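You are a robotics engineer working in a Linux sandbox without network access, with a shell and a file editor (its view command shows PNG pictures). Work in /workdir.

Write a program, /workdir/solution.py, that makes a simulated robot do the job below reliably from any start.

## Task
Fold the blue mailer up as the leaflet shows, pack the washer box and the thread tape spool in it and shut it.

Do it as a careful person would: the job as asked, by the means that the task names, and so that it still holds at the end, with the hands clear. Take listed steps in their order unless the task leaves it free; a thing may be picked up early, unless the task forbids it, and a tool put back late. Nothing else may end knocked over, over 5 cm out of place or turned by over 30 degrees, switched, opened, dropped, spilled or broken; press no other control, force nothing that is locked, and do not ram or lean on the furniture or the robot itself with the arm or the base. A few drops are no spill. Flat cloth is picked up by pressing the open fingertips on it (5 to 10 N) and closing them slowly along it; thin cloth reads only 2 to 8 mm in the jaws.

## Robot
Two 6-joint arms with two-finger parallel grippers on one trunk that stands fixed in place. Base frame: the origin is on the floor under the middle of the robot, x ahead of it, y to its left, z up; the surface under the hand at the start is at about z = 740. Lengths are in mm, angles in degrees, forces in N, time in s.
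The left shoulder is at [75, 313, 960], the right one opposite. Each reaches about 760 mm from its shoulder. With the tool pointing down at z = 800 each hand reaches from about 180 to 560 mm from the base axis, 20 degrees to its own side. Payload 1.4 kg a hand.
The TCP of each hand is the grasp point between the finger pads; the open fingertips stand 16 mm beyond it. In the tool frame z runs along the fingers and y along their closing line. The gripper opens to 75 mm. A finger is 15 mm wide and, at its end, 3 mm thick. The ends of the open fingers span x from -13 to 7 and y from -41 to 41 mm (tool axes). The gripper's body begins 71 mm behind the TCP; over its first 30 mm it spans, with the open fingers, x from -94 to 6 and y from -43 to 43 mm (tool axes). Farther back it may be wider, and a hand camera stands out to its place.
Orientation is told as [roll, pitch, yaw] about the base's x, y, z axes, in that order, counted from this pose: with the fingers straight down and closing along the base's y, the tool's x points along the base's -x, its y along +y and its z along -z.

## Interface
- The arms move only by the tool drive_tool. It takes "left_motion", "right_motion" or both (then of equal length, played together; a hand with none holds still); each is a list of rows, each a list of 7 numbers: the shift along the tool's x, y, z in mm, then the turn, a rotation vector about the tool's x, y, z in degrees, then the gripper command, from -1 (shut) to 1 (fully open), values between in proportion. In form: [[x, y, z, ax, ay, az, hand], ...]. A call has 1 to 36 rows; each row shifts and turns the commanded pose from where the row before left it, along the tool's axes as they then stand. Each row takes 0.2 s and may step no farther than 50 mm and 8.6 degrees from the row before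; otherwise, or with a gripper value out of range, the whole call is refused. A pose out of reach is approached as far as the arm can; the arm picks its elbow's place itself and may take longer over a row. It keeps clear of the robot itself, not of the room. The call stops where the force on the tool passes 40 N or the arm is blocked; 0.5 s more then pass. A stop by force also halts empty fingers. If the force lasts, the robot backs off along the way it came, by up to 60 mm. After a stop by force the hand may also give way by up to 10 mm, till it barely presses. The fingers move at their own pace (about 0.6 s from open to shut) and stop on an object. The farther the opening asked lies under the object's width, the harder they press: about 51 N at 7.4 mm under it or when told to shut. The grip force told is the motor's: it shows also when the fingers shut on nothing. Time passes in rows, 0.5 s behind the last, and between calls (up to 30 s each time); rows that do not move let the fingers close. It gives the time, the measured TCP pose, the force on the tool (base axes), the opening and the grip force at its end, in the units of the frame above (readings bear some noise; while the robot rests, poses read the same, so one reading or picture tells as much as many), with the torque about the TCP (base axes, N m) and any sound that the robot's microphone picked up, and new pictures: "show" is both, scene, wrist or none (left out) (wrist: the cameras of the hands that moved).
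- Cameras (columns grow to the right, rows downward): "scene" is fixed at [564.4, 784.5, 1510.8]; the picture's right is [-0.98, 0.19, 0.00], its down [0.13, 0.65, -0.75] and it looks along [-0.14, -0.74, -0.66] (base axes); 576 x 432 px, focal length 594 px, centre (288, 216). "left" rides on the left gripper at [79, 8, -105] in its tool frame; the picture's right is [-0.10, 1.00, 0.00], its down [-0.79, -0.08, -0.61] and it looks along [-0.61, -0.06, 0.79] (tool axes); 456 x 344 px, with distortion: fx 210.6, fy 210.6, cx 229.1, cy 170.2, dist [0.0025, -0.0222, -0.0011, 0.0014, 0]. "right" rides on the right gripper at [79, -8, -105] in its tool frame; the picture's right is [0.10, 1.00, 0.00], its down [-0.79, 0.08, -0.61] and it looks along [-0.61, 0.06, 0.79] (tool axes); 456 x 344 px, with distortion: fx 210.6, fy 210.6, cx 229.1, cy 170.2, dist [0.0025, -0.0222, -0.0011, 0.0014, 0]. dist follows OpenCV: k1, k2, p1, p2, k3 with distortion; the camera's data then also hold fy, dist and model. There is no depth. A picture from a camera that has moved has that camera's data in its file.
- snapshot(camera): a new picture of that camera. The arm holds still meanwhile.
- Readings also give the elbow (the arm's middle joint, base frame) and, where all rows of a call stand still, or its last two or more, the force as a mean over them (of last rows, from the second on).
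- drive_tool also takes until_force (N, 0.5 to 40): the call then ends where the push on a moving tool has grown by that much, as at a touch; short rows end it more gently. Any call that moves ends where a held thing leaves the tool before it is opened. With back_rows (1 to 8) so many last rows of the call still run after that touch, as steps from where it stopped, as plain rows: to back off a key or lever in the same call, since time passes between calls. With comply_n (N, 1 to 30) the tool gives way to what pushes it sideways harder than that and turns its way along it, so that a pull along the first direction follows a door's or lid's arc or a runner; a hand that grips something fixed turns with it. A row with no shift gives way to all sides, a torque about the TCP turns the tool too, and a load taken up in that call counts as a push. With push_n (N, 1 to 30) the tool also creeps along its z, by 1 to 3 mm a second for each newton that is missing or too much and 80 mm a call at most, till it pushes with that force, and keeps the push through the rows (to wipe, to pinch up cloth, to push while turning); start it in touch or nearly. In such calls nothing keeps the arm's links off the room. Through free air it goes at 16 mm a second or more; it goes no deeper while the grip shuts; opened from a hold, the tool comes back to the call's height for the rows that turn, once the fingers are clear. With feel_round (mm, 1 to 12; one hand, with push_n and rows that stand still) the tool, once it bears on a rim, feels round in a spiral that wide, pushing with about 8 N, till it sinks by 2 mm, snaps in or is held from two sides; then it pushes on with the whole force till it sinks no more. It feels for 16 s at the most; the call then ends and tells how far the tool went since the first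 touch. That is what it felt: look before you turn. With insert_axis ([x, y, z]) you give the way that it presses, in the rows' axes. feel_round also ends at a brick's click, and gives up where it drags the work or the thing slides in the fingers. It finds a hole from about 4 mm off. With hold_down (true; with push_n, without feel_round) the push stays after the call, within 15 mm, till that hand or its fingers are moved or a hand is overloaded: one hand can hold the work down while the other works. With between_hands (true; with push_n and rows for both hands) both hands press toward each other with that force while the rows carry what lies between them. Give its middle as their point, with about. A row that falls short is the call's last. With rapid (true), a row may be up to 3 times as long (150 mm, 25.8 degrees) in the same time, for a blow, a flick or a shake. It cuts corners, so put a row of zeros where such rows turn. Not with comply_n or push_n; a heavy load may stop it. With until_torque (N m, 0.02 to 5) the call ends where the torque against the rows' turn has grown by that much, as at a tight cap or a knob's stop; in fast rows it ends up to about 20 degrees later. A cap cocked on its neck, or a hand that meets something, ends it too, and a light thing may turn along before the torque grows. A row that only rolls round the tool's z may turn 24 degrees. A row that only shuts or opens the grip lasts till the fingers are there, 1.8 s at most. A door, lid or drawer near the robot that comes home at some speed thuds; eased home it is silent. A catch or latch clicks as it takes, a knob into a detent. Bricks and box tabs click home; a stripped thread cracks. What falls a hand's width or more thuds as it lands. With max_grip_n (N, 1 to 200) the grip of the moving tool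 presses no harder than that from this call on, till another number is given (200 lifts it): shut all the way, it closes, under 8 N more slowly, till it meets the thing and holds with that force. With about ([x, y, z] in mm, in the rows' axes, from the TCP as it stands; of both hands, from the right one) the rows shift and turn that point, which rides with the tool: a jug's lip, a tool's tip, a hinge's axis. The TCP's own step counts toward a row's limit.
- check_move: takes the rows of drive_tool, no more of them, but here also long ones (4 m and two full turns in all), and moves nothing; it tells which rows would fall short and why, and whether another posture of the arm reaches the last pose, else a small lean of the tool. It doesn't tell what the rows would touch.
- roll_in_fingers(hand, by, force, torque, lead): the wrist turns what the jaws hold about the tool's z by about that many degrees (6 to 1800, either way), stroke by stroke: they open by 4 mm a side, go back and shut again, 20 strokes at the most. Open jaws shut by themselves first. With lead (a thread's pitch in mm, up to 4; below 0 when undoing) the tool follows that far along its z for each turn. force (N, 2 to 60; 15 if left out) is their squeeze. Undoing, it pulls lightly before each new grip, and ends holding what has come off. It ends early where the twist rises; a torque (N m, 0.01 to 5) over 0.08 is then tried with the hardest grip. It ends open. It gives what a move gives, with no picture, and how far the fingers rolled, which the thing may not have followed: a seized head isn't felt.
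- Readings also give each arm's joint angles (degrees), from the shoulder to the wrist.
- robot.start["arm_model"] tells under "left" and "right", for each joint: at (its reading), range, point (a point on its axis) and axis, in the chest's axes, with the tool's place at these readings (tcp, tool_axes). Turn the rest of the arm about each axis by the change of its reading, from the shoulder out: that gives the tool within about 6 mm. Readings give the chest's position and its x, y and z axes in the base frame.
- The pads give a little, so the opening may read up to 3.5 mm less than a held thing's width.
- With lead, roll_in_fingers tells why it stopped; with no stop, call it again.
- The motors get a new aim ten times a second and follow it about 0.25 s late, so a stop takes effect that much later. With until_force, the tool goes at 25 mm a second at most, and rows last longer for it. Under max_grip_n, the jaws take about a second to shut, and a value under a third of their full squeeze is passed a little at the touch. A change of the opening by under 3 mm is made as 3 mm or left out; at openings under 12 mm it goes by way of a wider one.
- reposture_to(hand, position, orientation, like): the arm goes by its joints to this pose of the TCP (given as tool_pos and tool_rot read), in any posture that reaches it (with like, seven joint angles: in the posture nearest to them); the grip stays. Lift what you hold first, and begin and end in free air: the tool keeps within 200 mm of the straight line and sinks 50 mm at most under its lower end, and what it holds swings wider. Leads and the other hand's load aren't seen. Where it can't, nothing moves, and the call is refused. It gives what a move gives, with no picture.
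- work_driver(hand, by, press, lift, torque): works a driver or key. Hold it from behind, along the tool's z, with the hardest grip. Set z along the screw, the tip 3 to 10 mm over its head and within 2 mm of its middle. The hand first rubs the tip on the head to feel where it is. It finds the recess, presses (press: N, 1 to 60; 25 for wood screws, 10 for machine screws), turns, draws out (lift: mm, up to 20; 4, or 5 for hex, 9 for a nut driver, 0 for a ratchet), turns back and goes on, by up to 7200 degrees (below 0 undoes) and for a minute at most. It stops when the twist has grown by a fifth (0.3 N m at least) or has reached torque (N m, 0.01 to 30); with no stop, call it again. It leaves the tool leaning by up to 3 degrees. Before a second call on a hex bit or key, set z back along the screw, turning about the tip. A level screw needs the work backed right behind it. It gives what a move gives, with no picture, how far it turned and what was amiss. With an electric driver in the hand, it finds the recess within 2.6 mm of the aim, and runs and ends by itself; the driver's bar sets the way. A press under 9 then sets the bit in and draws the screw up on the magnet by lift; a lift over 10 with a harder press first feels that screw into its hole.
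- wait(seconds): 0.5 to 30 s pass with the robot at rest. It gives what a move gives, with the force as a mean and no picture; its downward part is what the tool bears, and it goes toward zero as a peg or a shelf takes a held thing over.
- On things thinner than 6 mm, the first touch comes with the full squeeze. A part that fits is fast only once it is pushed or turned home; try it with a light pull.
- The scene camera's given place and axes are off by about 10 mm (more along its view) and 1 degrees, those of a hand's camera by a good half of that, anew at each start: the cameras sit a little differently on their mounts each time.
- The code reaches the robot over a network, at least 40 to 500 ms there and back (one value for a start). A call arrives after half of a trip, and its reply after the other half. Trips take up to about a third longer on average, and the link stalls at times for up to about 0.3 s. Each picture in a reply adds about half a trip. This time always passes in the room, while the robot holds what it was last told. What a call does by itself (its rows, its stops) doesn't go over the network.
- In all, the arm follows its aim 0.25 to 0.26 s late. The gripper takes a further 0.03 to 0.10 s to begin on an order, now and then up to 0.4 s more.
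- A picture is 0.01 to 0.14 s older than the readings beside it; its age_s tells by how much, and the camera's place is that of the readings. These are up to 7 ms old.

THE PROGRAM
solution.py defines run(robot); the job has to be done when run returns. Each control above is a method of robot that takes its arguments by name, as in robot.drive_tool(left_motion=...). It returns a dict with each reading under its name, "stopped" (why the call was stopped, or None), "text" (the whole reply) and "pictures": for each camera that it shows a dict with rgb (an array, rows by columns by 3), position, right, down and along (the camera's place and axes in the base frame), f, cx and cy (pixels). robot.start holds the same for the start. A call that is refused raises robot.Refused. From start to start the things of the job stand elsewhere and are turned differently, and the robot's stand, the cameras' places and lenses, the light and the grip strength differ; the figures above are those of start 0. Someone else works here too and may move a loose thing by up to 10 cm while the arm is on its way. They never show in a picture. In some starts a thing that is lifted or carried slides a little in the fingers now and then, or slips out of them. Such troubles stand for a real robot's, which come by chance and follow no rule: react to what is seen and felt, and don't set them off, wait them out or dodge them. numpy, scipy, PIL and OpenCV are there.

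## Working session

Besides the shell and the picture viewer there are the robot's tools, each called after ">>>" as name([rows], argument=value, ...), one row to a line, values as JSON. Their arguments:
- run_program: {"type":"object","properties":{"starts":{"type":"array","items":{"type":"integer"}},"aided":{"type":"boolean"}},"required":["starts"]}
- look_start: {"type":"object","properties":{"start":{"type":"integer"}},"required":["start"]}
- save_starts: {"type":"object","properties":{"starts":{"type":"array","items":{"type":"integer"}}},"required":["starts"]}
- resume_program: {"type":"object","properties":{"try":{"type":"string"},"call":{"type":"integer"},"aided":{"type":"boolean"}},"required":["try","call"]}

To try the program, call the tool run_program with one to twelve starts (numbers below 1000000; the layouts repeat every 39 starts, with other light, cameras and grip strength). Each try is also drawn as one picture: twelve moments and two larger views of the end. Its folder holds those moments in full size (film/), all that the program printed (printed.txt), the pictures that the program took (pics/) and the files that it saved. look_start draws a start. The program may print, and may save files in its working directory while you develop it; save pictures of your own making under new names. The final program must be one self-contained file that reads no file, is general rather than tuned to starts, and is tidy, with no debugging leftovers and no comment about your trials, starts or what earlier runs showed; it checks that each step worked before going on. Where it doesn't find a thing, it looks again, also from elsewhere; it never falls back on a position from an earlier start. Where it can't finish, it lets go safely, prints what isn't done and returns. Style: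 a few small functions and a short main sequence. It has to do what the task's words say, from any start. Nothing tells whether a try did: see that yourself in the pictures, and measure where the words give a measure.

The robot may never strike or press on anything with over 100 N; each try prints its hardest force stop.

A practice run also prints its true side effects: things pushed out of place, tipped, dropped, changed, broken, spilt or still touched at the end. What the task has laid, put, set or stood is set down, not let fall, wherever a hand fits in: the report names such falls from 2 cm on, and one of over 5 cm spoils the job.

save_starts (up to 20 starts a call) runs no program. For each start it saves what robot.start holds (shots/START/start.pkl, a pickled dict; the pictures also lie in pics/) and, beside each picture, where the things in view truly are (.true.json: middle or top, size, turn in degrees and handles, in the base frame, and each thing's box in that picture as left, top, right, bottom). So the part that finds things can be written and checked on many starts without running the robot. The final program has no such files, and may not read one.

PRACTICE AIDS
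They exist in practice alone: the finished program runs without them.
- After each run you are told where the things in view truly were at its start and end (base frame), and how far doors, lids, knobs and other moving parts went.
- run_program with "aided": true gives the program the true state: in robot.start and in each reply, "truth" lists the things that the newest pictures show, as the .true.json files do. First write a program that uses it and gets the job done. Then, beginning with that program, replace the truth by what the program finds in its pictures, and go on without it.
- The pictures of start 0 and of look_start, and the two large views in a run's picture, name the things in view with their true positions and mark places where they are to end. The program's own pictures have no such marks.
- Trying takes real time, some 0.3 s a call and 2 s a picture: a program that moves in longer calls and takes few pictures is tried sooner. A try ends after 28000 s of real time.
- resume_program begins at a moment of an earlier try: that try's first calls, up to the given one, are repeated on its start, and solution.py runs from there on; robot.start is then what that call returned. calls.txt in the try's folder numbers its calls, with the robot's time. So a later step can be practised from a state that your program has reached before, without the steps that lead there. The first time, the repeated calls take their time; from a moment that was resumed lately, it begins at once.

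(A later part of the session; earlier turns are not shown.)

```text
truly, at the end (base frame, mm): blue mailer left wall top middle [408.0, 89.0, 799.0], turned to 92.6 degrees (shut 90.0, open 0.0); blue mailer right wall top middle [398.0, -81.0, 799.0], turned to 92.8 degrees (shut 90.0, open 0.0); blue mailer left outer wall middle [408.0, 93.0, 771.0], turned to 89.5 degrees (shut 90.0, open 0.0); blue mailer left lid wing middle [408.0, 80.0, 776.0], turned to 92.0 degrees (shut 90.0, open 0.0); blue mailer left inner wall middle [408.0, 85.0, 771.0], turned to 86.7 degrees (shut 90.0, open 0.0); blue mailer right outer wall middle [398.0, -84.0, 771.0], turned to 89.5 degrees (shut 90.0, open 0.0); blue mailer right inner wall middle [398.0, -77.0, 771.0], turned to 86.5 degrees (shut 90.0, open 0.0); blue mailer lid middle [403.0, 4.0, 797.0], turned to 91.3 degrees (shut 90.0, open 0.0); blue mailer front wall middle [349.0, 7.0, 770.0], turned to 89.2 degrees (shut 90.0, open 0.0); blue mailer back wall middle [456.0, 1.0, 771.0], turned to 91.2 degrees (shut 90.0, open 0.0); leaflet middle [696.0, -432.0, 873.0], turned -150.0 degrees
truly, parts that move: blue mailer back wall turns from 90 (shut) to 0 (open) degrees: -0 at the start, -0 to 137.3 on the way, 91.2 at the end; blue mailer right back ear turns from 90 (shut) to 0 (open) degrees: 0 at the start, -3.2 to 152.2 on the way, 89.5 at the end; blue mailer right lid wing turns from 90 (shut) to 0 (open) degrees: 0 at the start, -1.1 to 161.1 on the way, 93.7 at the end; blue mailer lid turns from 90 (shut) to 0 (open) degrees: -0 at the start, -1.7 to 91.3 on the way, 91.3 at the end; blue mailer right outer wall turns from 90 (shut) to 0 (open) degrees: -0 at the start, -0 to 90.4 on the way, 89.5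 at the end; blue mailer right wall top turns from 90 (shut) to 0 (open) degrees: -0 at the start, -0.2 to 99 on the way, 92.8 at the end; blue mailer right inner wall turns from 90 (shut) to 0 (open) degrees: 0 at the start, 0 to 110.4 on the way, 86.5 at the end; blue mailer left back ear turns from 90 (shut) to 0 (open) degrees: 0 at the start, -1.2 to 147.6 on the way, 89.5 at the end
The mailer is folded, packed and shut.

start 312: the program ran to its end; ended at 683 s after 234 calls; force stops 0; side effects: none; picture: runs/086_start312/film.png
truly, at the start (base frame, mm): blue mailer middle [364.0, 16.0, 741.0], turned -137.0 degrees; washer box middle [567.0, 229.0, 749.0], turned -178.0 degrees; blue mailer inside top [366.0, 13.0, 743.0], turned -137.0 degrees; thread tape spool middle [633.0, 96.0, 748.0], turned 35.0 degrees; blue mailer right back ear middle [340.0, -118.0, 741.0], turned to 0.0 degrees (shut 90.0, open 0.0); blue mailer right outer wall middle [278.0, -65.0, 741.0], turned to -0.0 degrees (shut 90.0, open 0.0); blue mailer right wall top middle [254.0, -87.0, 741.0], turned to 0.0 degrees (shut 90.0, open 0.0); blue mailer right inner wall middle [231.0, -109.0, 741.0], turned to 0.0 degrees (shut 90.0, open 0.0); blue mailer back wall middle [421.0, -45.0, 741.0], turned to -0.0 degrees (shut 90.0, open 0.0); blue mailer left front ear middle [387.0, 149.0, 741.0], turned to -0.0 degrees (shut 90.0, open 0.0); blue mailer right front ear middle [229.0, 1.0, 741.0], turned to -0.0 degrees (shut 90.0, open 0.0); blue mailer right lid wing middle [405.0, -172.0, 741.0], turned to 0.0 degrees (shut 90.0, open 0.0); blue mailer front wall middle [307.0, 76.0, 741.0], turned to -0.0 degrees (shut 90.0, open 0.0); blue mailer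 lid middle [476.0, -104.0, 741.0], turned to -0.0 degrees (shut 90.0, open 0.0); blue mailer left wall top middle [473.0, 118.0, 741.0], turned to 0.0 degrees (shut 90.0, open 0.0); blue mailer left inner wall middle [496.0, 140.0, 741.0], turned to 0.0 degrees (shut 90.0, open 0.0)
truly, at the end (base frame, mm): blue mailer left wall top middle [381.0, 88.0, 799.0], turned to 92.4 degrees (shut 90.0, open 0.0); blue mailer right wall top middle [366.0, -82.0, 799.0], turned to 93.0 degrees (shut 90.0, open 0.0); blue mailer left outer wall middle [381.0, 91.0, 771.0], turned to 89.5 degrees (shut 90.0, open 0.0); blue mailer left lid wing middle [381.0, 79.0, 776.0], turned to 90.7 degrees (shut 90.0, open 0.0); blue mailer left inner wall middle [380.0, 84.0, 771.0], turned to 86.9 degrees (shut 90.0, open 0.0); blue mailer right outer wall middle [366.0, -85.0, 771.0], turned to 89.5 degrees (shut 90.0, open 0.0); blue mailer right inner wall middle [367.0, -78.0, 771.0], turned to 86.3 degrees (shut 90.0, open 0.0); blue mailer right lid wing middle [368.0, -72.0, 776.0], turned to 94.0 degrees (shut 90.0, open 0.0); blue mailer lid middle [374.0, 3.0, 797.0], turned to 91.3 degrees (shut 90.0, open 0.0); blue mailer front wall middle [319.0, 8.0, 770.0], turned to 89.2 degrees (shut 90.0, open 0.0); blue mailer back wall middle [427.0, -2.0, 771.0], turned to 91.2 degrees (shut 90.0, open 0.0); leaflet middle [708.0, -299.0, 873.0], turned -130.0 degrees
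truly, parts that move: blue mailer right back ear turns from 90 (shut) to 0 (open) degrees: 0 at the start, -4.1 to 150.1 on the way, 89.5 at the end; blue mailer right outer wall turns from 90 (shut) to 0 (open) degrees: -0 at the start, -0.2 to 90.5 on the way, 89.5 at the end; blue mailer right wall top turns from 90 (shut) to 0 (open) degrees: 0 at the start, -0.2 to 98.6 on the way, 93 at the end; blue mailer right inner wall turns from 90 (shut) to 0 (open) degrees: 0 at the start, 0 to 98.9 on the way, 86.3 at the end; blue mailer back wall turns from 90 (shut) to 0 (open) degrees: -0 at the start, -0 to 137.5 on the way, 91.2 at the end; blue mailer left front ear turns from 90 (shut) to 0 (open) degrees: -0 at the start, -4.1 to 145.1 on the way, 89.5 at the end; blue mailer right front ear turns from 90 (shut) to 0 (open) degrees: -0 at the start, -4.1 to 151.6 on the way, 89.5 at the end; blue mailer right lid wing turns from 90 (shut) to 0 (open) degrees: 0 at the start, -1.9 to 162.2 on the way, 94 at the end
The mailer is folded, packed and shut.

start 313: the program ran to its end; ended at 635 s after 234 calls; force stops 0; side effects: none; picture: runs/086_start313/film.png
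truly, at the start (base frame, mm): blue mailer middle [354.0, -14.0, 741.0], turned -127.0 degrees; washer box middle [596.0, 192.0, 749.0], turned 37.0 degrees; blue mailer inside top [357.0, -17.0, 743.0], turned -127.0 degrees; thread tape spool middle [620.0, 75.0, 748.0], turned 23.0 degrees; blue mailer left front ear middle [355.0, 122.0, 741.0], turned to -0.0 degrees (shut 90.0, open 0.0); blue mailer right outer wall middle [283.0, -108.0, 741.0], turned to -0.0 degrees (shut 90.0, open 0.0); blue mailer front wall middle [288.0, 36.0, 741.0], turned to -0.0 degrees (shut 90.0, open 0.0); blue mailer right wall top middle [264.0, -134.0, 741.0], turned to 0.0 degrees (shut 90.0, open 0.0); blue mailer right front ear middle [224.0, -51.0, 741.0], turned to -0.0 degrees (shut 90.0, open 0.0); blue mailer right inner wall middle [245.0, -159.0, 741.0], turned to 0.0 degrees (shut 90.0, open 0.0); blue mailer left outer wall middle [425.0, 80.0, 741.0], turned to -0.0 degrees (shut 90.0, open 0.0); blue mailer right back ear middle [354.0, -150.0, 741.0], turned to 0.0 degrees (shut 90.0, open 0.0); blue mailer left wall top middle [445.0, 105.0, 741.0], turned to 0.0 degrees (shut 90.0, open 0.0); blue mailer left inner wall middle [464.0, 131.0, 741.0], turned to 0.0 degrees (shut 90.0, open 0.0); blue mailer back wall middle [421.0, -64.0, 741.0], turned to -0.0 degrees (shut 90.0, open 0.0); blue mailer right lid wing middle [427.0, -192.0, 741.0], turned to 0.0 degrees (shut 90.0, open 0.0)
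truly, at the end (base frame, mm): blue mailer right wall top middle [393.0, -84.0, 799.0], turned to 92.9 degrees (shut 90.0, open 0.0); blue mailer left wall top middle [400.0, 86.0, 799.0], turned to 92.0 degrees (shut 90.0, open 0.0); blue mailer right outer wall middle [393.0, -88.0, 771.0], turned to 89.5 degrees (shut 90.0, open 0.0); blue mailer left outer wall middle [400.0, 89.0, 771.0], turned to 89.5 degrees (shut 90.0, open 0.0); blue mailer right inner wall middle [393.0, -80.0, 771.0], turned to 86.4 degrees (shut 90.0, open 0.0); blue mailer right lid wing middle [394.0, -75.0, 776.0], turned to 93.8 degrees (shut 90.0, open 0.0); blue mailer left inner wall middle [399.0, 82.0, 771.0], turned to 87.3 degrees (shut 90.0, open 0.0); blue mailer left lid wing middle [400.0, 76.0, 776.0], turned to 95.0 degrees (shut 90.0, open 0.0); blue mailer lid middle [397.0, 1.0, 797.0], turned to 91.4 degrees (shut 90.0, open 0.0); blue mailer front wall middle [342.0, 3.0, 770.0], turned to 89.3 degrees (shut 90.0, open 0.0); blue mailer back wall middle [450.0, -1.0, 771.0], turned to 91.1 degrees (shut 90.0, open 0.0); leaflet middle [726.0, -283.0, 873.0], turned -128.0 degrees
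truly, parts that move: blue mailer left front ear turns from 90 (shut) to 0 (open) degrees: -0 at the start, -5.2 to 147.7 on the way, 89.5 at the end; blue mailer right outer wall turns from 90 (shut) to 0 (open) degrees: -0 at the start, -0.1 to 90.4 on the way, 89.5 at the end; blue mailer front wall turns from 90 (shut) to 0 (open) degrees: -0 at the start, -0 to 138.5 on the way, 89.3 at the end; blue mailer right wall top turns from 90 (shut) to 0 (open) degrees: 0 at the start, 0 to 99.1 on the way, 92.9 at the end; blue mailer right front ear turns from 90 (shut) to 0 (open) degrees: -0 at the start, -5.2 to 149.1 on the way, 89.5 at the end; blue mailer right inner wall turns from 90 (shut) to 0 (open) degrees: 0 at the start, 0 to 104.3 on the way, 86.4 at the end; blue mailer left outer wall turns from 90 (shut) to 0 (open) degrees: -0 at the start, -0 to 90.4 on the way, 89.5 at the end; blue mailer right back ear turns from 90 (shut) to 0 (open) degrees: 0 at the start, -3.7 to 154.4 on the way, 89.5 at the end
The mailer is folded, packed and shut.

start 314: the program ran to its end; ended at 664 s after 224 calls; force stops 0; side effects: none; picture: runs/086_start314/film.png
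truly, at the start (base frame, mm): blue mailer middle [339.0, -33.0, 741.0], turned -106.0 degrees; washer box middle [510.0, 216.0, 749.0], turned -42.0 degrees; blue mailer inside top [343.0, -34.0, 743.0], turned -106.0 degrees; thread tape spool middle [591.0, 116.0, 748.0], turned 61.0 degrees; blue mailer right outer wall middle [308.0, -146.0, 741.0], turned to -0.0 degrees (shut 90.0, open 0.0); blue mailer right wall top middle [299.0, -177.0, 741.0], turned to 0.0 degrees (shut 90.0, open 0.0); blue mailer right front ear middle [231.0, -115.0, 741.0], turned to -0.0 degrees (shut 90.0, open 0.0); blue mailer right inner wall middle [290.0, -208.0, 741.0], turned to 0.0 degrees (shut 90.0, open 0.0); blue mailer right back ear middle [389.0, -160.0, 741.0], turned to 0.0 degrees (shut 90.0, open 0.0); blue mailer front wall middle [260.0, -10.0, 741.0], turned to 0.0 degrees (shut 90.0, open 0.0); blue mailer back wall middle [420.0, -56.0, 741.0], turned to -0.0 degrees (shut 90.0, open 0.0); blue mailer right lid wing middle [472.0, -172.0, 741.0], turned to 0.0 degrees (shut 90.0, open 0.0); blue mailer lid middle [498.0, -78.0, 741.0], turned to -0.0 degrees (shut 90.0, open 0.0); blue mailer left outer wall middle [371.0, 80.0, 741.0], turned to -0.0 degrees (shut 90.0, open 0.0); blue mailer left front ear middle [290.0, 94.0, 741.0], turned to -0.0 degrees (shut 90.0, open 0.0); blue mailer left back ear middle [448.0, 49.0, 741.0], turned to 0.0 degrees (shut 90.0, open 0.0)
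truly, at the end (base frame, mm): blue mailer left wall top middle [392.0, 144.0, 799.0], turned to 92.7 degrees (shut 90.0, open 0.0); blue mailer right wall top middle [397.0, -27.0, 799.0], turned to 92.9 degrees (shut 90.0, open 0.0); blue mailer left outer wall middle [392.0, 147.0, 771.0], turned to 89.5 degrees (shut 90.0, open 0.0); blue mailer right outer wall middle [397.0, -30.0, 771.0], turned to 89.5 degrees (shut 90.0, open 0.0); blue mailer left lid wing middle [393.0, 134.0, 776.0], turned to 92.7 degrees (shut 90.0, open 0.0); blue mailer left inner wall middle [393.0, 140.0, 771.0], turned to 86.6 degrees (shut 90.0, open 0.0); blue mailer right inner wall middle [397.0, -23.0, 771.0], turned to 86.4 degrees (shut 90.0, open 0.0); blue mailer right lid wing middle [397.0, -16.0, 776.0], turned to 96.3 degrees (shut 90.0, open 0.0); blue mailer lid middle [395.0, 58.0, 797.0], turned to 91.2 degrees (shut 90.0, open 0.0); blue mailer front wall middle [340.0, 57.0, 770.0], turned to 89.1 degrees (shut 90.0, open 0.0); blue mailer back wall middle [448.0, 60.0, 771.0], turned to 91.3 degrees (shut 90.0, open 0.0); leaflet middle [655.0, -288.0, 873.0], turned -139.0 degrees; yellow dish towel middle [762.0, 28.0, 769.0], its own corners [[805.0, -91.0, 746.0], [768.0, 11.0, 741.0], [741.0, 117.0, 741.0], [828.0, 49.0, 741.0]], 16% lying open
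truly, parts that move: blue mailer right outer wall turns from 90 (shut) to 0 (open) degrees: -0 at the start, -0.1 to 90.4 on the way, 89.5 at the end; blue mailer right wall top turns from 90 (shut) to 0 (open) degrees: 0 at the start, -0.2 to 99.1 on the way, 92.9 at the end; blue mailer right front ear turns from 90 (shut) to 0 (open) degrees: -0 at the start, -4.1 to 152.1 on the way, 89.5 at the end; blue mailer right inner wall turns from 90 (shut) to 0 (open) degrees: 0 at the start, 0 to 101.2 on the way, 86.4 at the end; blue mailer right back ear turns from 90 (shut) to 0 (open) degrees: 0 at the start, -3.7 to 158.6 on the way, 89.5 at the end; blue mailer front wall turns from 90 (shut) to 0 (open) degrees: 0 at the start, 0 to 137.7 on the way, 89.1 at the end; blue mailer back wall turns from 90 (shut) to 0 (open) degrees: -0 at the start, -0 to 137.7 on the way, 91.3 at the end; blue mailer right lid wing turns from 90 (shut) to 0 (open) degrees: 0 at the start, -1.4 to 163.4 on the way, 96.3 at the end
The mailer is folded, packed and shut.
```

```bash
cd /workdir; for s in 306 309; do echo == $s; sed -n '85,175p' runs/086_start$s/calls.txt | cut -c1-150 | awk '{printf "%s | ", $0} END {print ""}'; ls runs/086_start$s/pics/*.png | xargs -n1 basename | tail -42 | tr '\n' ' '; done
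```

```text
== 306
85 304.7 s drive_tool | 86 311.1 s drive_tool | 87 313.3 s wait | 88 319.3 s drive_tool | 89 325.3 s drive_tool | 90 325.9 s snapshot | 91 326.6 s snapshot | 92 329.4 s snapshot | 93 330.1 s snapshot | 94 337.9 s drive_tool | 95 338.5 s snapshot | 96 341.4 s drive_tool | 97 344.0 s drive_tool | 98 345.6 s drive_tool | 99 348.3 s drive_tool | 100 351.1 s drive_tool | 101 356.5 s drive_tool | 102 362.5 s drive_tool | 103 364.3 s drive_tool | 104 369.0 s wait | 105 370.4 s drive_tool | 106 372.6 s drive_tool | 107 375.4 s drive_tool | 108 378.4 s drive_tool | 109 384.8 s drive_tool | 110 387.0 s wait | 111 393.0 s drive_tool | 112 399.0 s drive_tool | 113 399.6 s snapshot | 114 400.3 s snapshot | 115 403.8 s snapshot | 116 404.5 s snapshot | 117 412.7 s drive_tool | 118 413.3 s snapshot | 119 415.9 s drive_tool | 120 418.4 s drive_tool | 121 420.0 s drive_tool | 122 422.8 s drive_tool | 123 425.6 s drive_tool | 124 430.8 s drive_tool | 125 436.8 s drive_tool | 126 438.6 s drive_tool | 127 443.3 s wait | 128 445.2 s drive_tool | 129 447.4 s drive_tool | 130 450.2 s drive_tool | 131 453.2 s drive_tool | 132 459.6 s drive_tool | 133 461.8 s wait | 134 468.0 s drive_tool | 135 474.0 s drive_tool | 136 474.6 s snapshot | 137 475.2 s snapshot | 138 484.5 s drive_tool | 139 485.1 s snapshot | 140 487.7 s drive_tool | 141 490.3 s drive_tool | 142 491.9 s drive_tool | 143 494.6 s drive_tool | 144 497.4 s drive_tool | 145 499.2 s drive_tool | 146 504.0 s wait | 147 505.4 s drive_tool | 148 507.6 s drive_tool | 149 510.4 s drive_tool | 150 513.1 s drive_tool | 151 519.5 s drive_tool | 152 521.8 s wait | 153 527.8 s drive_tool | 154 533.3 s drive_tool | 155 533.8 s snapshot | 156 534.5 s snapshot | 157 537.4 s snapshot | 158 538.1 s snapshot | 159 545.9 s drive_tool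 | 160 546.5 s snapshot | 161 552.3 s drive_tool | 162 554.0 s drive_tool | 163 558.8 s wait | 164 560.9 s drive_tool | 165 563.7 s drive_tool | 166 566.5 s drive_tool | 167 569.3 s drive_tool | 168 576.1 s drive_tool | 169 578.7 s drive_tool | 170 582.3 s drive_tool | 171 585.1 s drive_tool | 172 588.7 s drive_tool | 173 589.2 s snapshot | 174 589.9 s snapshot | 175 599.1 s drive_tool | 
038_right.png 040_left.png 058_right.png 059_left.png 066_right.png 067_left.png 070_right.png 075_right.png 081_right.png 083_right.png 084_left.png 087_left.png 092_left.png 097_left.png 119_right.png 120_left.png 121_right.png 122_left.png 125_left.png 146_right.png 147_left.png 148_right.png 149_left.png 151_left.png 172_right.png 173_left.png 175_right.png 193_right.png 194_left.png 195_right.png 196_left.png 198_right.png 213_right.png 214_left.png 216_right.png 229_right.png 230_left.png 231_right.png 232_left.png 235_right.png 251_right.png 252_left.png == 309
85 228.0 s wait | 86 234.7 s drive_tool | 87 235.1 s snapshot | 88 235.6 s snapshot | 89 244.1 s drive_tool | 90 244.5 s snapshot | 91 251.3 s drive_tool | 92 258.0 s wait | 93 262.9 s drive_tool | 94 263.3 s snapshot | 95 270.8 s drive_tool | 96 277.4 s wait | 97 282.3 s drive_tool | 98 282.8 s snapshot | 99 288.7 s drive_tool | 100 289.2 s snapshot | 101 289.7 s snapshot | 102 297.3 s drive_tool | 103 297.7 s snapshot | 104 304.7 s drive_tool | 105 311.3 s wait | 106 316.1 s drive_tool | 107 316.6 s snapshot | 108 324.2 s drive_tool | 109 330.8 s wait | 110 335.7 s drive_tool | 111 336.1 s snapshot | 112 338.5 s drive_tool | 113 341.0 s drive_tool | 114 342.5 s drive_tool | 115 345.2 s drive_tool | 116 347.6 s drive_tool | 117 352.7 s drive_tool | 118 358.7 s drive_tool | 119 360.4 s drive_tool | 120 365.1 s wait | 121 366.8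 s drive_tool | 122 368.9 s drive_tool | 123 371.7 s drive_tool | 124 374.3 s drive_tool | 125 380.6 s drive_tool | 126 382.7 s wait | 127 388.6 s drive_tool | 128 394.5 s drive_tool | 129 394.9 s snapshot | 130 395.4 s snapshot | 131 398.5 s snapshot | 132 399.1 s snapshot | 133 407.1 s drive_tool | 134 407.5 s snapshot | 135 410.0 s drive_tool | 136 412.5 s drive_tool | 137 414.0 s drive_tool | 138 416.6 s drive_tool | 139 419.8 s drive_tool | 140 425.1 s drive_tool | 141 430.9 s drive_tool | 142 432.6 s drive_tool | 143 437.2 s wait | 144 439.0 s drive_tool | 145 441.1 s drive_tool | 146 443.8 s drive_tool | 147 446.8 s drive_tool | 148 453.1 s drive_tool | 149 455.2 s wait | 150 461.3 s drive_tool | 151 467.1 s drive_tool | 152 467.6 s snapshot | 153 468.1 s snapshot | 154 471.4 s snapshot | 155 471.9 s snapshot | 156 480.1 s drive_tool | 157 480.5 s snapshot | 158 482.9 s drive_tool | 159 485.6 s drive_tool | 160 487.0 s drive_tool | 161 489.7 s drive_tool | 162 492.3 s drive_tool | 163 497.6 s drive_tool | 164 503.5 s drive_tool | 165 505.1 s drive_tool | 166 509.8 s wait | 167 511.1 s drive_tool | 168 513.2 s drive_tool | 169 515.9 s drive_tool | 170 518.6 s drive_tool | 171 524.9 s drive_tool | 172 527.0 s wait | 173 533.1 s drive_tool | 174 538.8 s drive_tool | 175 539.2 s snapshot | 
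106_right.png 107_left.png 114_right.png 115_left.png 118_right.png 123_right.png 128_right.png 130_right.png 131_left.png 134_left.png 139_left.png 144_left.png 164_right.png 165_left.png 166_right.png 167_left.png 170_left.png 190_right.png 191_left.png 192_right.png 193_left.png 196_left.png 216_right.png 217_left.png 219_right.png 236_right.png 237_left.png 238_right.png 240_left.png 242_right.png 256_right.png 257_left.png 258_right.png 259_left.png 262_right.png 276_right.png 277_left.png 278_right.png 279_left.png 281_right.png 294_right.png 295_left.png 
```

View /workdir/runs/086_start306/film.png

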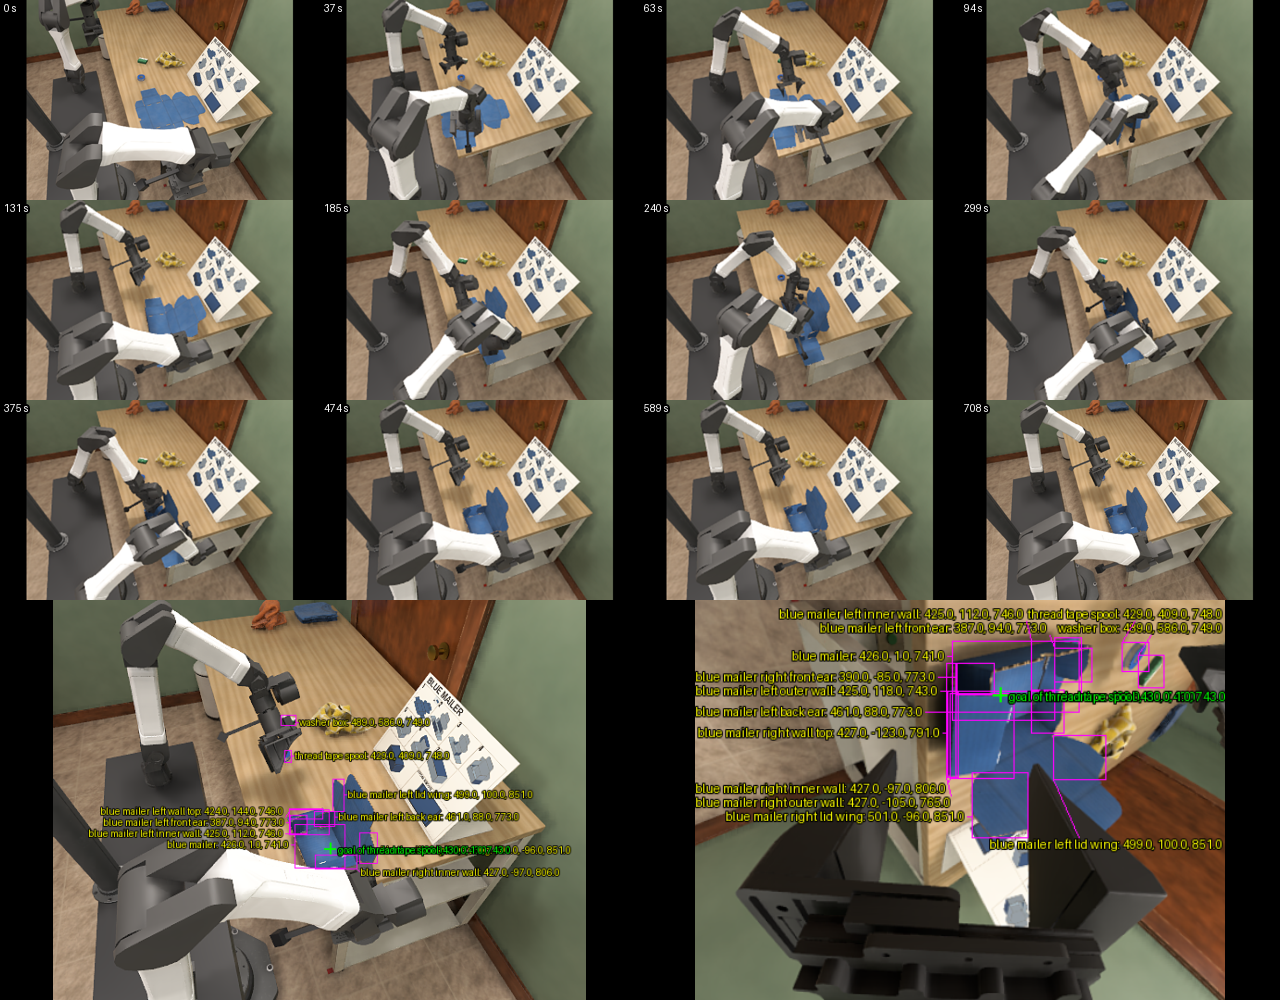

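```bash
cd /workdir/src; cat dev.py x1.py lg.sh tv.py
```

```text
# ================================================================ dev harness
import pickle, os, io, glob, time, sys, traceback
np.set_printoptions(precision=1, suppress=True, linewidth=220)
G_ = globals()
class Pk(pickle.Pickler):
    def persistent_id(s, o):
        if isinstance(o, type) and G_.get(o.__name__) is o and o.__name__ in ('Cell', 'Arm', 'Aim', 'View', 'Table'): return o.__name__
        if isinstance(o, Good): return 'good%d' % GOODS.index(o)
        if isinstance(o, Spy): return 'robot'
class Upk(pickle.Unpickler):
    def persistent_load(s, k): return GOODS[int(k[4:])] if k.startswith('good') else None if k == 'robot' else G_[k]
def dump(o, f):
    with open(f, 'wb') as h: Pk(h).dump(o)
def load(f): return Upk(open(f, 'rb')).load()
def _vs(s):
    d = {k: v for k, v in s.__dict__.items() if k not in ('known', 'blue', 'rgb')}
    if '_png' not in d: d['_png'] = s._png = cv2.imencode('.png', s.rgb)[1].tobytes()
    return d
def _vl(s, d): s.__dict__.update(d); s.rgb = cv2.imdecode(np.frombuffer(d['_png'], np.uint8), 1)
View.__getstate__, View.__setstate__ = _vs, _vl
def log(*a):
    with open('log.txt', 'a') as f: print(*a, file=f)
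def tname(n):
    n = n.replace('blue mailer ', '').replace('wall top', 'top').replace(' wall', '').replace('lid wing', 'wing')
    return 'flap' if 'flap' in n else n
def sh(n): return n.replace('right ', 'R').replace('left ', 'L').replace('front ear', 'fe').replace('back ear', 'be').replace('outer', 'o').replace('inner', 'i').replace('top', 't').replace('wing', 'w')
class Spy:
    def __init__(s, r, n=0, true=None): s.r, s.start, s.n, s.last, s.lastn, s.true, s.fresh = r, r.start, n, r.start, n, true or {}, set(); s.note(r.start)
    def note(s, rep):
        for t in rep.get('truth') or []: s.true[tname(t['name'])] = t; s.fresh.add(tname(t['name']))
    def __getattr__(s, k):
        if k == 'Refused': return s.r.Refused
        def f(**kw):
            rep = getattr(s.r, k)(**kw); s.n += 1; s.note(rep)
            if 'left_tool_pos' in rep: s.last, s.lastn = rep, s.n
            for l in rep['text'].split('\n'):
                if l and not l.startswith(('time_s', 'left_', 'right_', 'chest', 'left joints', 'right joints', 'stops so far')) and (k != 'snapshot' or 'heard' in l): log('    TEXT', s.n, l[:170])
            return rep
        return f
def truth_line(c):
    T = c.robot.true
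    if 'blue mailer' not in T: return ''
    m = T['blue mailer']
    return 'true %s %s t%s ' % (m['centre'], m['yaw'], m['tilt']) + ' '.join('%s=%.0f%s' % (sh(k), T[k]['now'], '' if k in c.robot.fresh else '?') for k in PANELS if k in T and abs(T[k].get('now', 0)) > 3)
def wrap(cls, name, after=None, before=None):
    f = getattr(cls, name)
    def g(s, *a, **k):
        b = before(s, *a, **k) if before else None
        try: return f(s, *a, **k)
        finally:
            if after: after(s, b, *a, **k)
    setattr(cls, name, g)
def caller():
    f = sys._getframe(2)
    while f.f_code.co_name in ('g', 'go', 'rest', 'move', 'caller', 'moved', 'tour', 'brace'): f = f.f_back
    return '%s:%d' % (f.f_code.co_name, f.f_lineno)
def moved(c, b, ways, **k):
    M = c.box if c.box is not None else np.eye(4); out = []
    for side in ways:
        a = c.arms[side]; T, W = inv(M) @ a.pose(), inv(M) @ a.aim.pose
        out.append('%s p%s e%s o%.1f' % (a.name[0], T[:3, 3].round(), (T - W)[:3, 3], a.opening))
    log('  #%d %s t%.0f' % (c.robot.n, caller(), c.robot.last['time_s']), ' | '.join(out))
    if caller().split(':')[0] in PEEK or caller() in PEEK:
        c.robot.fresh = set()
        for side in ways: c.view(side)
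        log('       ', truth_line(c))
def viewed(f):
    def g(c, side):
        v = f(c, side); dump(v, 'v%03d.pkl' % c.robot.n); return v
    return g
def before_look(c, *a, **k):
    if not (a and isinstance(a[0], list)): c.robot.fresh = set()
    return dict(box=c.box, angles=dict(c.angles), n=c.robot.n, holder=c.holder, t=time.process_time())
def looked(c, b, *a, **k):
    log('  LOOK %d %s cpu %.1f est %s' % (c.robot.n, caller(), time.process_time() - b['t'], place(c.box)), ' '.join('%s=%.0f' % (sh(k), v) for k, v in c.angles.items() if abs(v) > 3))
    log('       ', truth_line(c))
    if not (a and isinstance(a[0], list)): dump(dict(b, end=c.robot.n, args=a, true=c.robot.true, fresh=c.robot.fresh, box2=c.box, angles2=c.angles), 'look%03d.pkl' % c.robot.n)
    else: log('        edge %.0f %.0f' % (np.degrees(np.arctan2(*c.table.inward[1::-1])), c.table.edge), 'goal', None if c.edge_pose is None else place(c.edge_pose), 'errors', c.arms[-1].errors, c.arms[1].errors)
PEEK = ()
Cell.view = viewed(Cell.view)
wrap(Cell, 'move', moved); wrap(Cell, 'look', looked, before_look); wrap(Cell, 'see_blank', looked, before_look)
def sig(r): return np.r_[r['time_s'] / 3, r['left_tool_pos'], r['right_tool_pos'], r['left_tool_rot'], r['right_tool_rot']]
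def dev_run(robot, steps, upto=None):
    first = None
    if robot.start['time_s'] > 1:
        fs = sorted(glob.glob('/workdir/runs/*/sig_*.npy'))[::-1]; f = min(fs, key=lambda f: norm(np.load(f) - sig(robot.start)).round(0))
        d = load(f.replace('sig_', 'st_').replace('.npy', '.pkl')); cell = d['cell']; cell.robot = Spy(robot, d['n'], d['true']); cell.__dict__.setdefault('clicked', False); first = d['name']
        log('resumed', f, norm(np.load(f) - sig(robot.start)))
    else: cell = Cell(Spy(robot))
    for name, step, *args in steps:
        if first and name != first: continue
        first = None; r = cell.robot
        if r.lastn:
            key = '%03d_%s' % (r.lastn, name.replace(' ', '-')); dump(dict(cell=cell, n=r.lastn, name=name, true=r.true), 'st_%s.pkl' % key); np.save('sig_%s.npy' % key, sig(r.last))
        if name == upto: break
        log('== %s (call %d)' % (name, r.lastn))
        try: DO(cell, step, *args)
        except Exception as e:
            log('FAILED', name, traceback.format_exc(limit=-3) if not isinstance(e, Trouble) else e); print('FAILED', name, e)
            r.fresh = set(); [cell.view(s) for s in NAME]; log('       ', truth_line(cell)); break
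    log('end', cell.robot.last['time_s'], 'cpu %.0f' % time.process_time())
def DO(cell, step, *args):
    def logged(cell, *a):
        try: step(cell, *a)
        except Exception as e: log('TROUBLE', step.__name__, e); print('TROUBLE', step.__name__, e); raise
    m = attempt(cell, logged, *args)
    if m: raise m
SPLIT = ()
def splitting(f):
    def g(c, ways, **k):
        who = caller()
        if who.split(':')[0] not in SPLIT and who not in SPLIT: return f(c, ways, **k)
        for i in range(max(map(len, ways.values()))):
            f(c, {s: [w[min(i, len(w) - 1)]] for s, w in ways.items()}, **k); k = {}
            c.robot.fresh = set(); ims = [c.robot.snapshot(camera='scene')['pictures']['scene']['rgb']] + [c.robot.snapshot(camera=NAME[s])['pictures'][NAME[s]]['rgb'] for s in (-1, 1)]
            cv2.imwrite('s%03d.png' % (c.robot.n - 3), np.hstack([cv2.resize(i, (576, 432)) for i in ims])[..., ::-1]); log('       ', truth_line(c))
    return g
Cell.move = splitting(Cell.move)
_fg = find_good
def find_good(views, good, table, frames):
    p = _fg(views, good, table, frames)
    if len(views) == 1 and sys._getframe(1).f_code.co_name == 'pick':
        log('  CLOSE', good.name[:6], None if p is None else (inv(views[0].arm.aim.pose) @ p)[:3, 3])
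    return p
NAMES='survey clearS clearW slide measure front back earRF earRB earLF earLB sideL sideR packS packW wingR flap wingL shut'.split()
STEPS=[(n,*s[1:]) for n,s in zip(NAMES,STEPS)]+[('end',None)]
PEEK=()
def run(robot): dev_run(robot,STEPS,'end')
#!/bin/bash
# lg.sh run start from [to]
sed -n "/== $3/,/== ${4:-zzz}/p" /workdir/runs/$(printf %03d $((10#$1)))_start$2/log.txt | grep -v -e '^        edge' -e 'stops so far' | sed -E 's/ +/ /g; s/\[ /[/g; s/\.0\b//g; s/\. / /g; s/\.\]/]/g' | cut -c1-${W:-170}
# offline helpers
import pickle,glob,time,os,sys
for f in ('core','model','vision','cell','steps','dev'):
    if os.path.exists('/workdir/src/%s.py'%f): exec(open('/workdir/src/%s.py'%f).read())
np.set_printoptions(precision=1,suppress=True,linewidth=200)
def se3(v): return frame(Rotation.from_rotvec(v[3:]).as_matrix(),v[:3])
NOM={-1:inv(TIP)@se3([79.2,7.7,-104.2,-0.4964,-0.5475,1.6017]),1:inv(TIP)@se3([79.2,-7.8,-104.4,-0.5337,-0.4839,1.4153])}
def mkarms():
    A={}
    for h in NOM:
        a=Arm.__new__(Arm); a.side=h; a.name=NAME[h]; a.errors=np.zeros(15); a.mount=NOM[h]; a.cast=.31; A[h]=a
    return A
def loadold(f,A,cal=False):
    d=pickle.load(open(f,'rb'))
    for h,a in A.items():
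        a.q=d['q'][a.name]; a.opening=d['op'][a.name]
        if cal: a.errors=np.r_[d['mis'][a.name],np.zeros(9)]; a.mount=inv(TIP)@d['mount'][a.name]
    s=-1 if d['cam']=='left' else 1
    A[s].told_mount=inv(forward(s,A[s].q)[0])@camera_frame(d['pic'])
    v=View(A[s],A[-s],d['pic']); v.d=d; return v
def overlay(v,img,gam=.7):
    o=(255*(v.rgb[...,::-1]/255)**gam*(.7+.3*v.known[...,None])).astype(np.uint8); e=cv2.morphologyEx(np.uint8(img),cv2.MORPH_GRADIENT,np.ones((2,2)))>0; o[e]=(0,0,255); return o
def sheet(ims,cols,sc=1):
    ims=[cv2.resize(i if i.ndim==3 else np.dstack([i]*3),None,fx=sc,fy=sc,interpolation=cv2.INTER_AREA) for i in ims]
    while len(ims)%cols: ims.append(ims[0]*0)
    cv2.imwrite('/workdir/tmp/a.png',np.vstack([np.hstack(ims[i:i+cols]) for i in range(0,len(ims),cols)]))
def top_image(V): return np.dstack([mosaic(V,[v.rgb[...,c] for v in V])[0] for c in (2,1,0)]).astype(np.uint8)
```

```bash
cd /workdir; cat > src/t61.py <<'E'
import sys,glob,cv2,numpy as np
ims=[]
for a in sys.argv[2:]:
    if '_' in a: d=a; continue
    f=glob.glob('/workdir/runs/%s/pics/%03d_*.png'%(d,int(a)))[0]
    im=cv2.imread(f)[0:240,20:440]; im=np.uint8(255*(im/255)**.7)
    cv2.putText(im,d[-3:]+' '+f.split('/')[-1][:-4],(3,14),0,.45,(0,255,255),1); ims.append(im)
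n=int(sys.argv[1])
while len(ims)%n: ims.append(ims[0]*0)
cv2.imwrite('/workdir/tmp/a.png',np.vstack([np.hstack(ims[i:i+n]) for i in range(0,len(ims),n)]))
E
python3 src/t61.py 3 086_start306 97 119 120 125 147 173 086_start309 144 164 165 170 191 217; sed -n '66,86p' runs/086_start306/calls.txt | awk '{printf "%s | ", $0} END {print ""}'
```

```text
66 239.7 s wait | 67 244.7 s drive_tool | 68 245.2 s snapshot | 69 252.9 s drive_tool | 70 259.6 s wait | 71 264.6 s drive_tool | 72 265.2 s snapshot | 73 267.8 s drive_tool | 74 270.4 s drive_tool | 75 272.1 s drive_tool | 76 274.9 s drive_tool | 77 277.5 s drive_tool | 78 282.6 s drive_tool | 79 288.8 s drive_tool | 80 290.6 s drive_tool | 81 295.4 s wait | 82 296.7 s drive_tool | 83 298.9 s drive_tool | 84 301.7 s drive_tool | 85 304.7 s drive_tool | 86 311.1 s drive_tool | 
```

View /workdir/tmp/a.png

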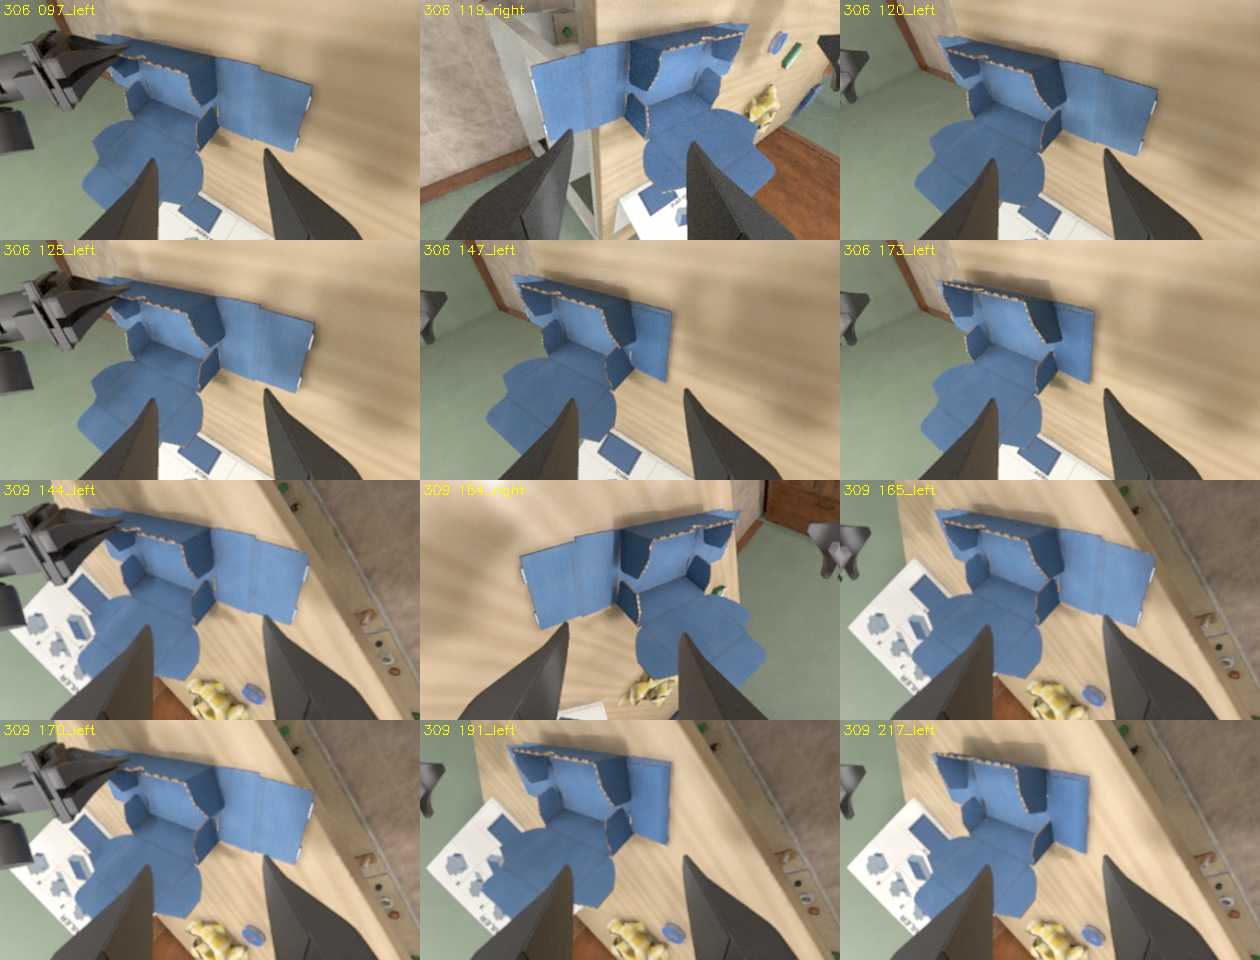

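```bash
cd /workdir; cat > solution.py <<'E'
import cv2, numpy as np
def run(robot):
    s=robot.start
    print({k:v for k,v in s.items() if k.endswith(('tool_pos','tool_rot','opening','force','stopped','heard','time_s'))})
    ims=[];T={}
    for c in ('scene','left','right'):
        r=robot.snapshot(camera=c); ims.append(cv2.resize(r['pictures'][c]['rgb'],(576,432)))
        for t in r.get('truth') or []: T[t['name']]=t
    cv2.imwrite('probe.png',np.hstack(ims)[...,::-1])
    for n,t in T.items():
        if n=='blue mailer' or 'left' in n and 'wall' in n or 'front wall' in n: print(n[12:],t['centre'],t.get('yaw'),t.get('tilt'),t.get('now'))
E
```

```text
(no output)
```

>>> resume_program(try="086_start306", call=73, aided=true)

```text
start 306: the program ran to its end; ended at 269 s after 3 calls; force stops 0; side effects: returns front is still touched; picture: runs/087_start306/film.png
truly, at the start (base frame, mm): blue mailer middle [437.0, 83.0, 741.0], turned -90.0 degrees; washer box middle [489.0, 586.0, 749.0], turned 142.0 degrees; blue mailer inside top [441.0, 83.0, 743.0], turned -90.0 degrees; thread tape spool middle [429.0, 409.0, 748.0], turned 73.0 degrees; blue mailer right inner wall middle [436.0, -98.0, 741.0], turned to 0.0 degrees (shut 90.0, open 0.0); blue mailer right wall top middle [436.0, -67.0, 741.0], turned to 0.0 degrees (shut 90.0, open 0.0); blue mailer right front ear middle [355.0, -25.0, 741.0], turned to -0.0 degrees (shut 90.0, open 0.0); blue mailer right outer wall middle [436.0, -34.0, 741.0], turned to -0.0 degrees (shut 90.0, open 0.0); blue mailer right back ear middle [518.0, -26.0, 741.0], turned to 0.0 degrees (shut 90.0, open 0.0)
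truly, at the end (base frame, mm): blue mailer middle [416.0, -6.0, 749.0], turned -91.0 degrees; blue mailer inside top [420.0, -6.0, 750.0], turned -91.0 degrees; thread tape spool middle [429.0, 409.0, 748.0], turned 73.0 degrees; blue mailer right front ear middle [385.0, -92.0, 781.0], turned to 89.1 degrees (shut 90.0, open 0.0); blue mailer front wall middle [362.0, -6.0, 783.0], turned to 82.5 degrees (shut 90.0, open 0.0); blue mailer right outer wall middle [415.0, -124.0, 747.0], turned to 1.0 degrees (shut 90.0, open 0.0); blue mailer right back ear middle [458.0, -92.0, 776.0], turned to 89.5 degrees (shut 90.0, open 0.0); blue mailer right wall top middle [415.0, -156.0, 747.0], turned to -0.2 degrees (shut 90.0, open 0.0); blue mailer back wall middle [481.0, -7.0, 771.0], turned to 74.0 degrees (shut 90.0, open 0.0); blue mailer right inner wall middle [415.0, -188.0, 747.0], turned to 0.0 degrees (shut 90.0, open 0.0); blue mailer left front ear middle [386.0, 80.0, 785.0], turned to 86.7 degrees (shut 90.0, open 0.0); blue mailer right lid wing middle [511.0, -107.0, 844.0], turned to 0.2 degrees (shut 90.0, open 0.0); blue mailer left inner wall middle [418.0, 175.0, 753.0], turned to 0.0 degrees (shut 90.0, open 0.0); blue mailer lid middle [512.0, -9.0, 846.0], turned to -0.2 degrees (shut 90.0, open 0.0); blue mailer left wall top middle [418.0, 144.0, 752.0], turned to -0.2 degrees (shut 90.0, open 0.0); blue mailer left back ear middle [459.0, 78.0, 780.0], turned to 89.6 degrees (shut 90.0, open 0.0)
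truly, parts that move: blue mailer right inner wall turns from 90 (shut) to 0 (open) degrees: 0 at the start, 0 to 0.2 on the way, 0 at the end; blue mailer right wall top turns from 90 (shut) to 0 (open) degrees: 0 at the start, -0.3 to 0 on the way, -0.2 at the end; blue mailer right front ear turns from 90 (shut) to 0 (open) degrees: -0 at the start, -5.1 to 151.6 on the way, 89.1 at the end; blue mailer right outer wall turns from 90 (shut) to 0 (open) degrees: -0 at the start, -0 to 2.7 on the way, 1 at the end; blue mailer right back ear turns from 90 (shut) to 0 (open) degrees: 0 at the start, -3.7 to 152.8 on the way, 89.5 at the end; blue mailer left inner wall turns from 90 (shut) to 0 (open) degrees: 0 at the start, 0 to 0.2 on the way, 0 at the end; blue mailer left wall top turns from 90 (shut) to 0 (open) degrees: 0 at the start, -0.2 to 0 on the way, -0.2 at the end; blue mailer left front ear turns from 90 (shut) to 0 (open) degrees: -0 at the start, -5.1 to 147.8 on the way, 86.7 at the end
{'stopped': None, 'time_s': 267.8, 'left_tool_pos': [357.6, 203.9, 901.7], 'left_tool_rot': [-39.8, -11.2, 6.2], 'left_contact_force': [3.9, -0.6, -0.5], 'left_opening': 75.0, 'left_grasp_force': 0.1, 'right_tool_pos': [357.8, -58.6, 811.0], 'right_tool_rot': [-10.5, -53.4, 97.8], 'right_contact_force': [0.6, 1.7, -0.4], 'right_opening': 2.6, 'right_grasp_force': 57.4}
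 [416.0, -6.0, 749.0] -91.0 6 None
front wall [362.0, -6.0, 783.0] None None 82.5
left inner wall [418.0, 175.0, 753.0] None None 0.0
left wall top [418.0, 144.0, 752.0] None None -0.2
```

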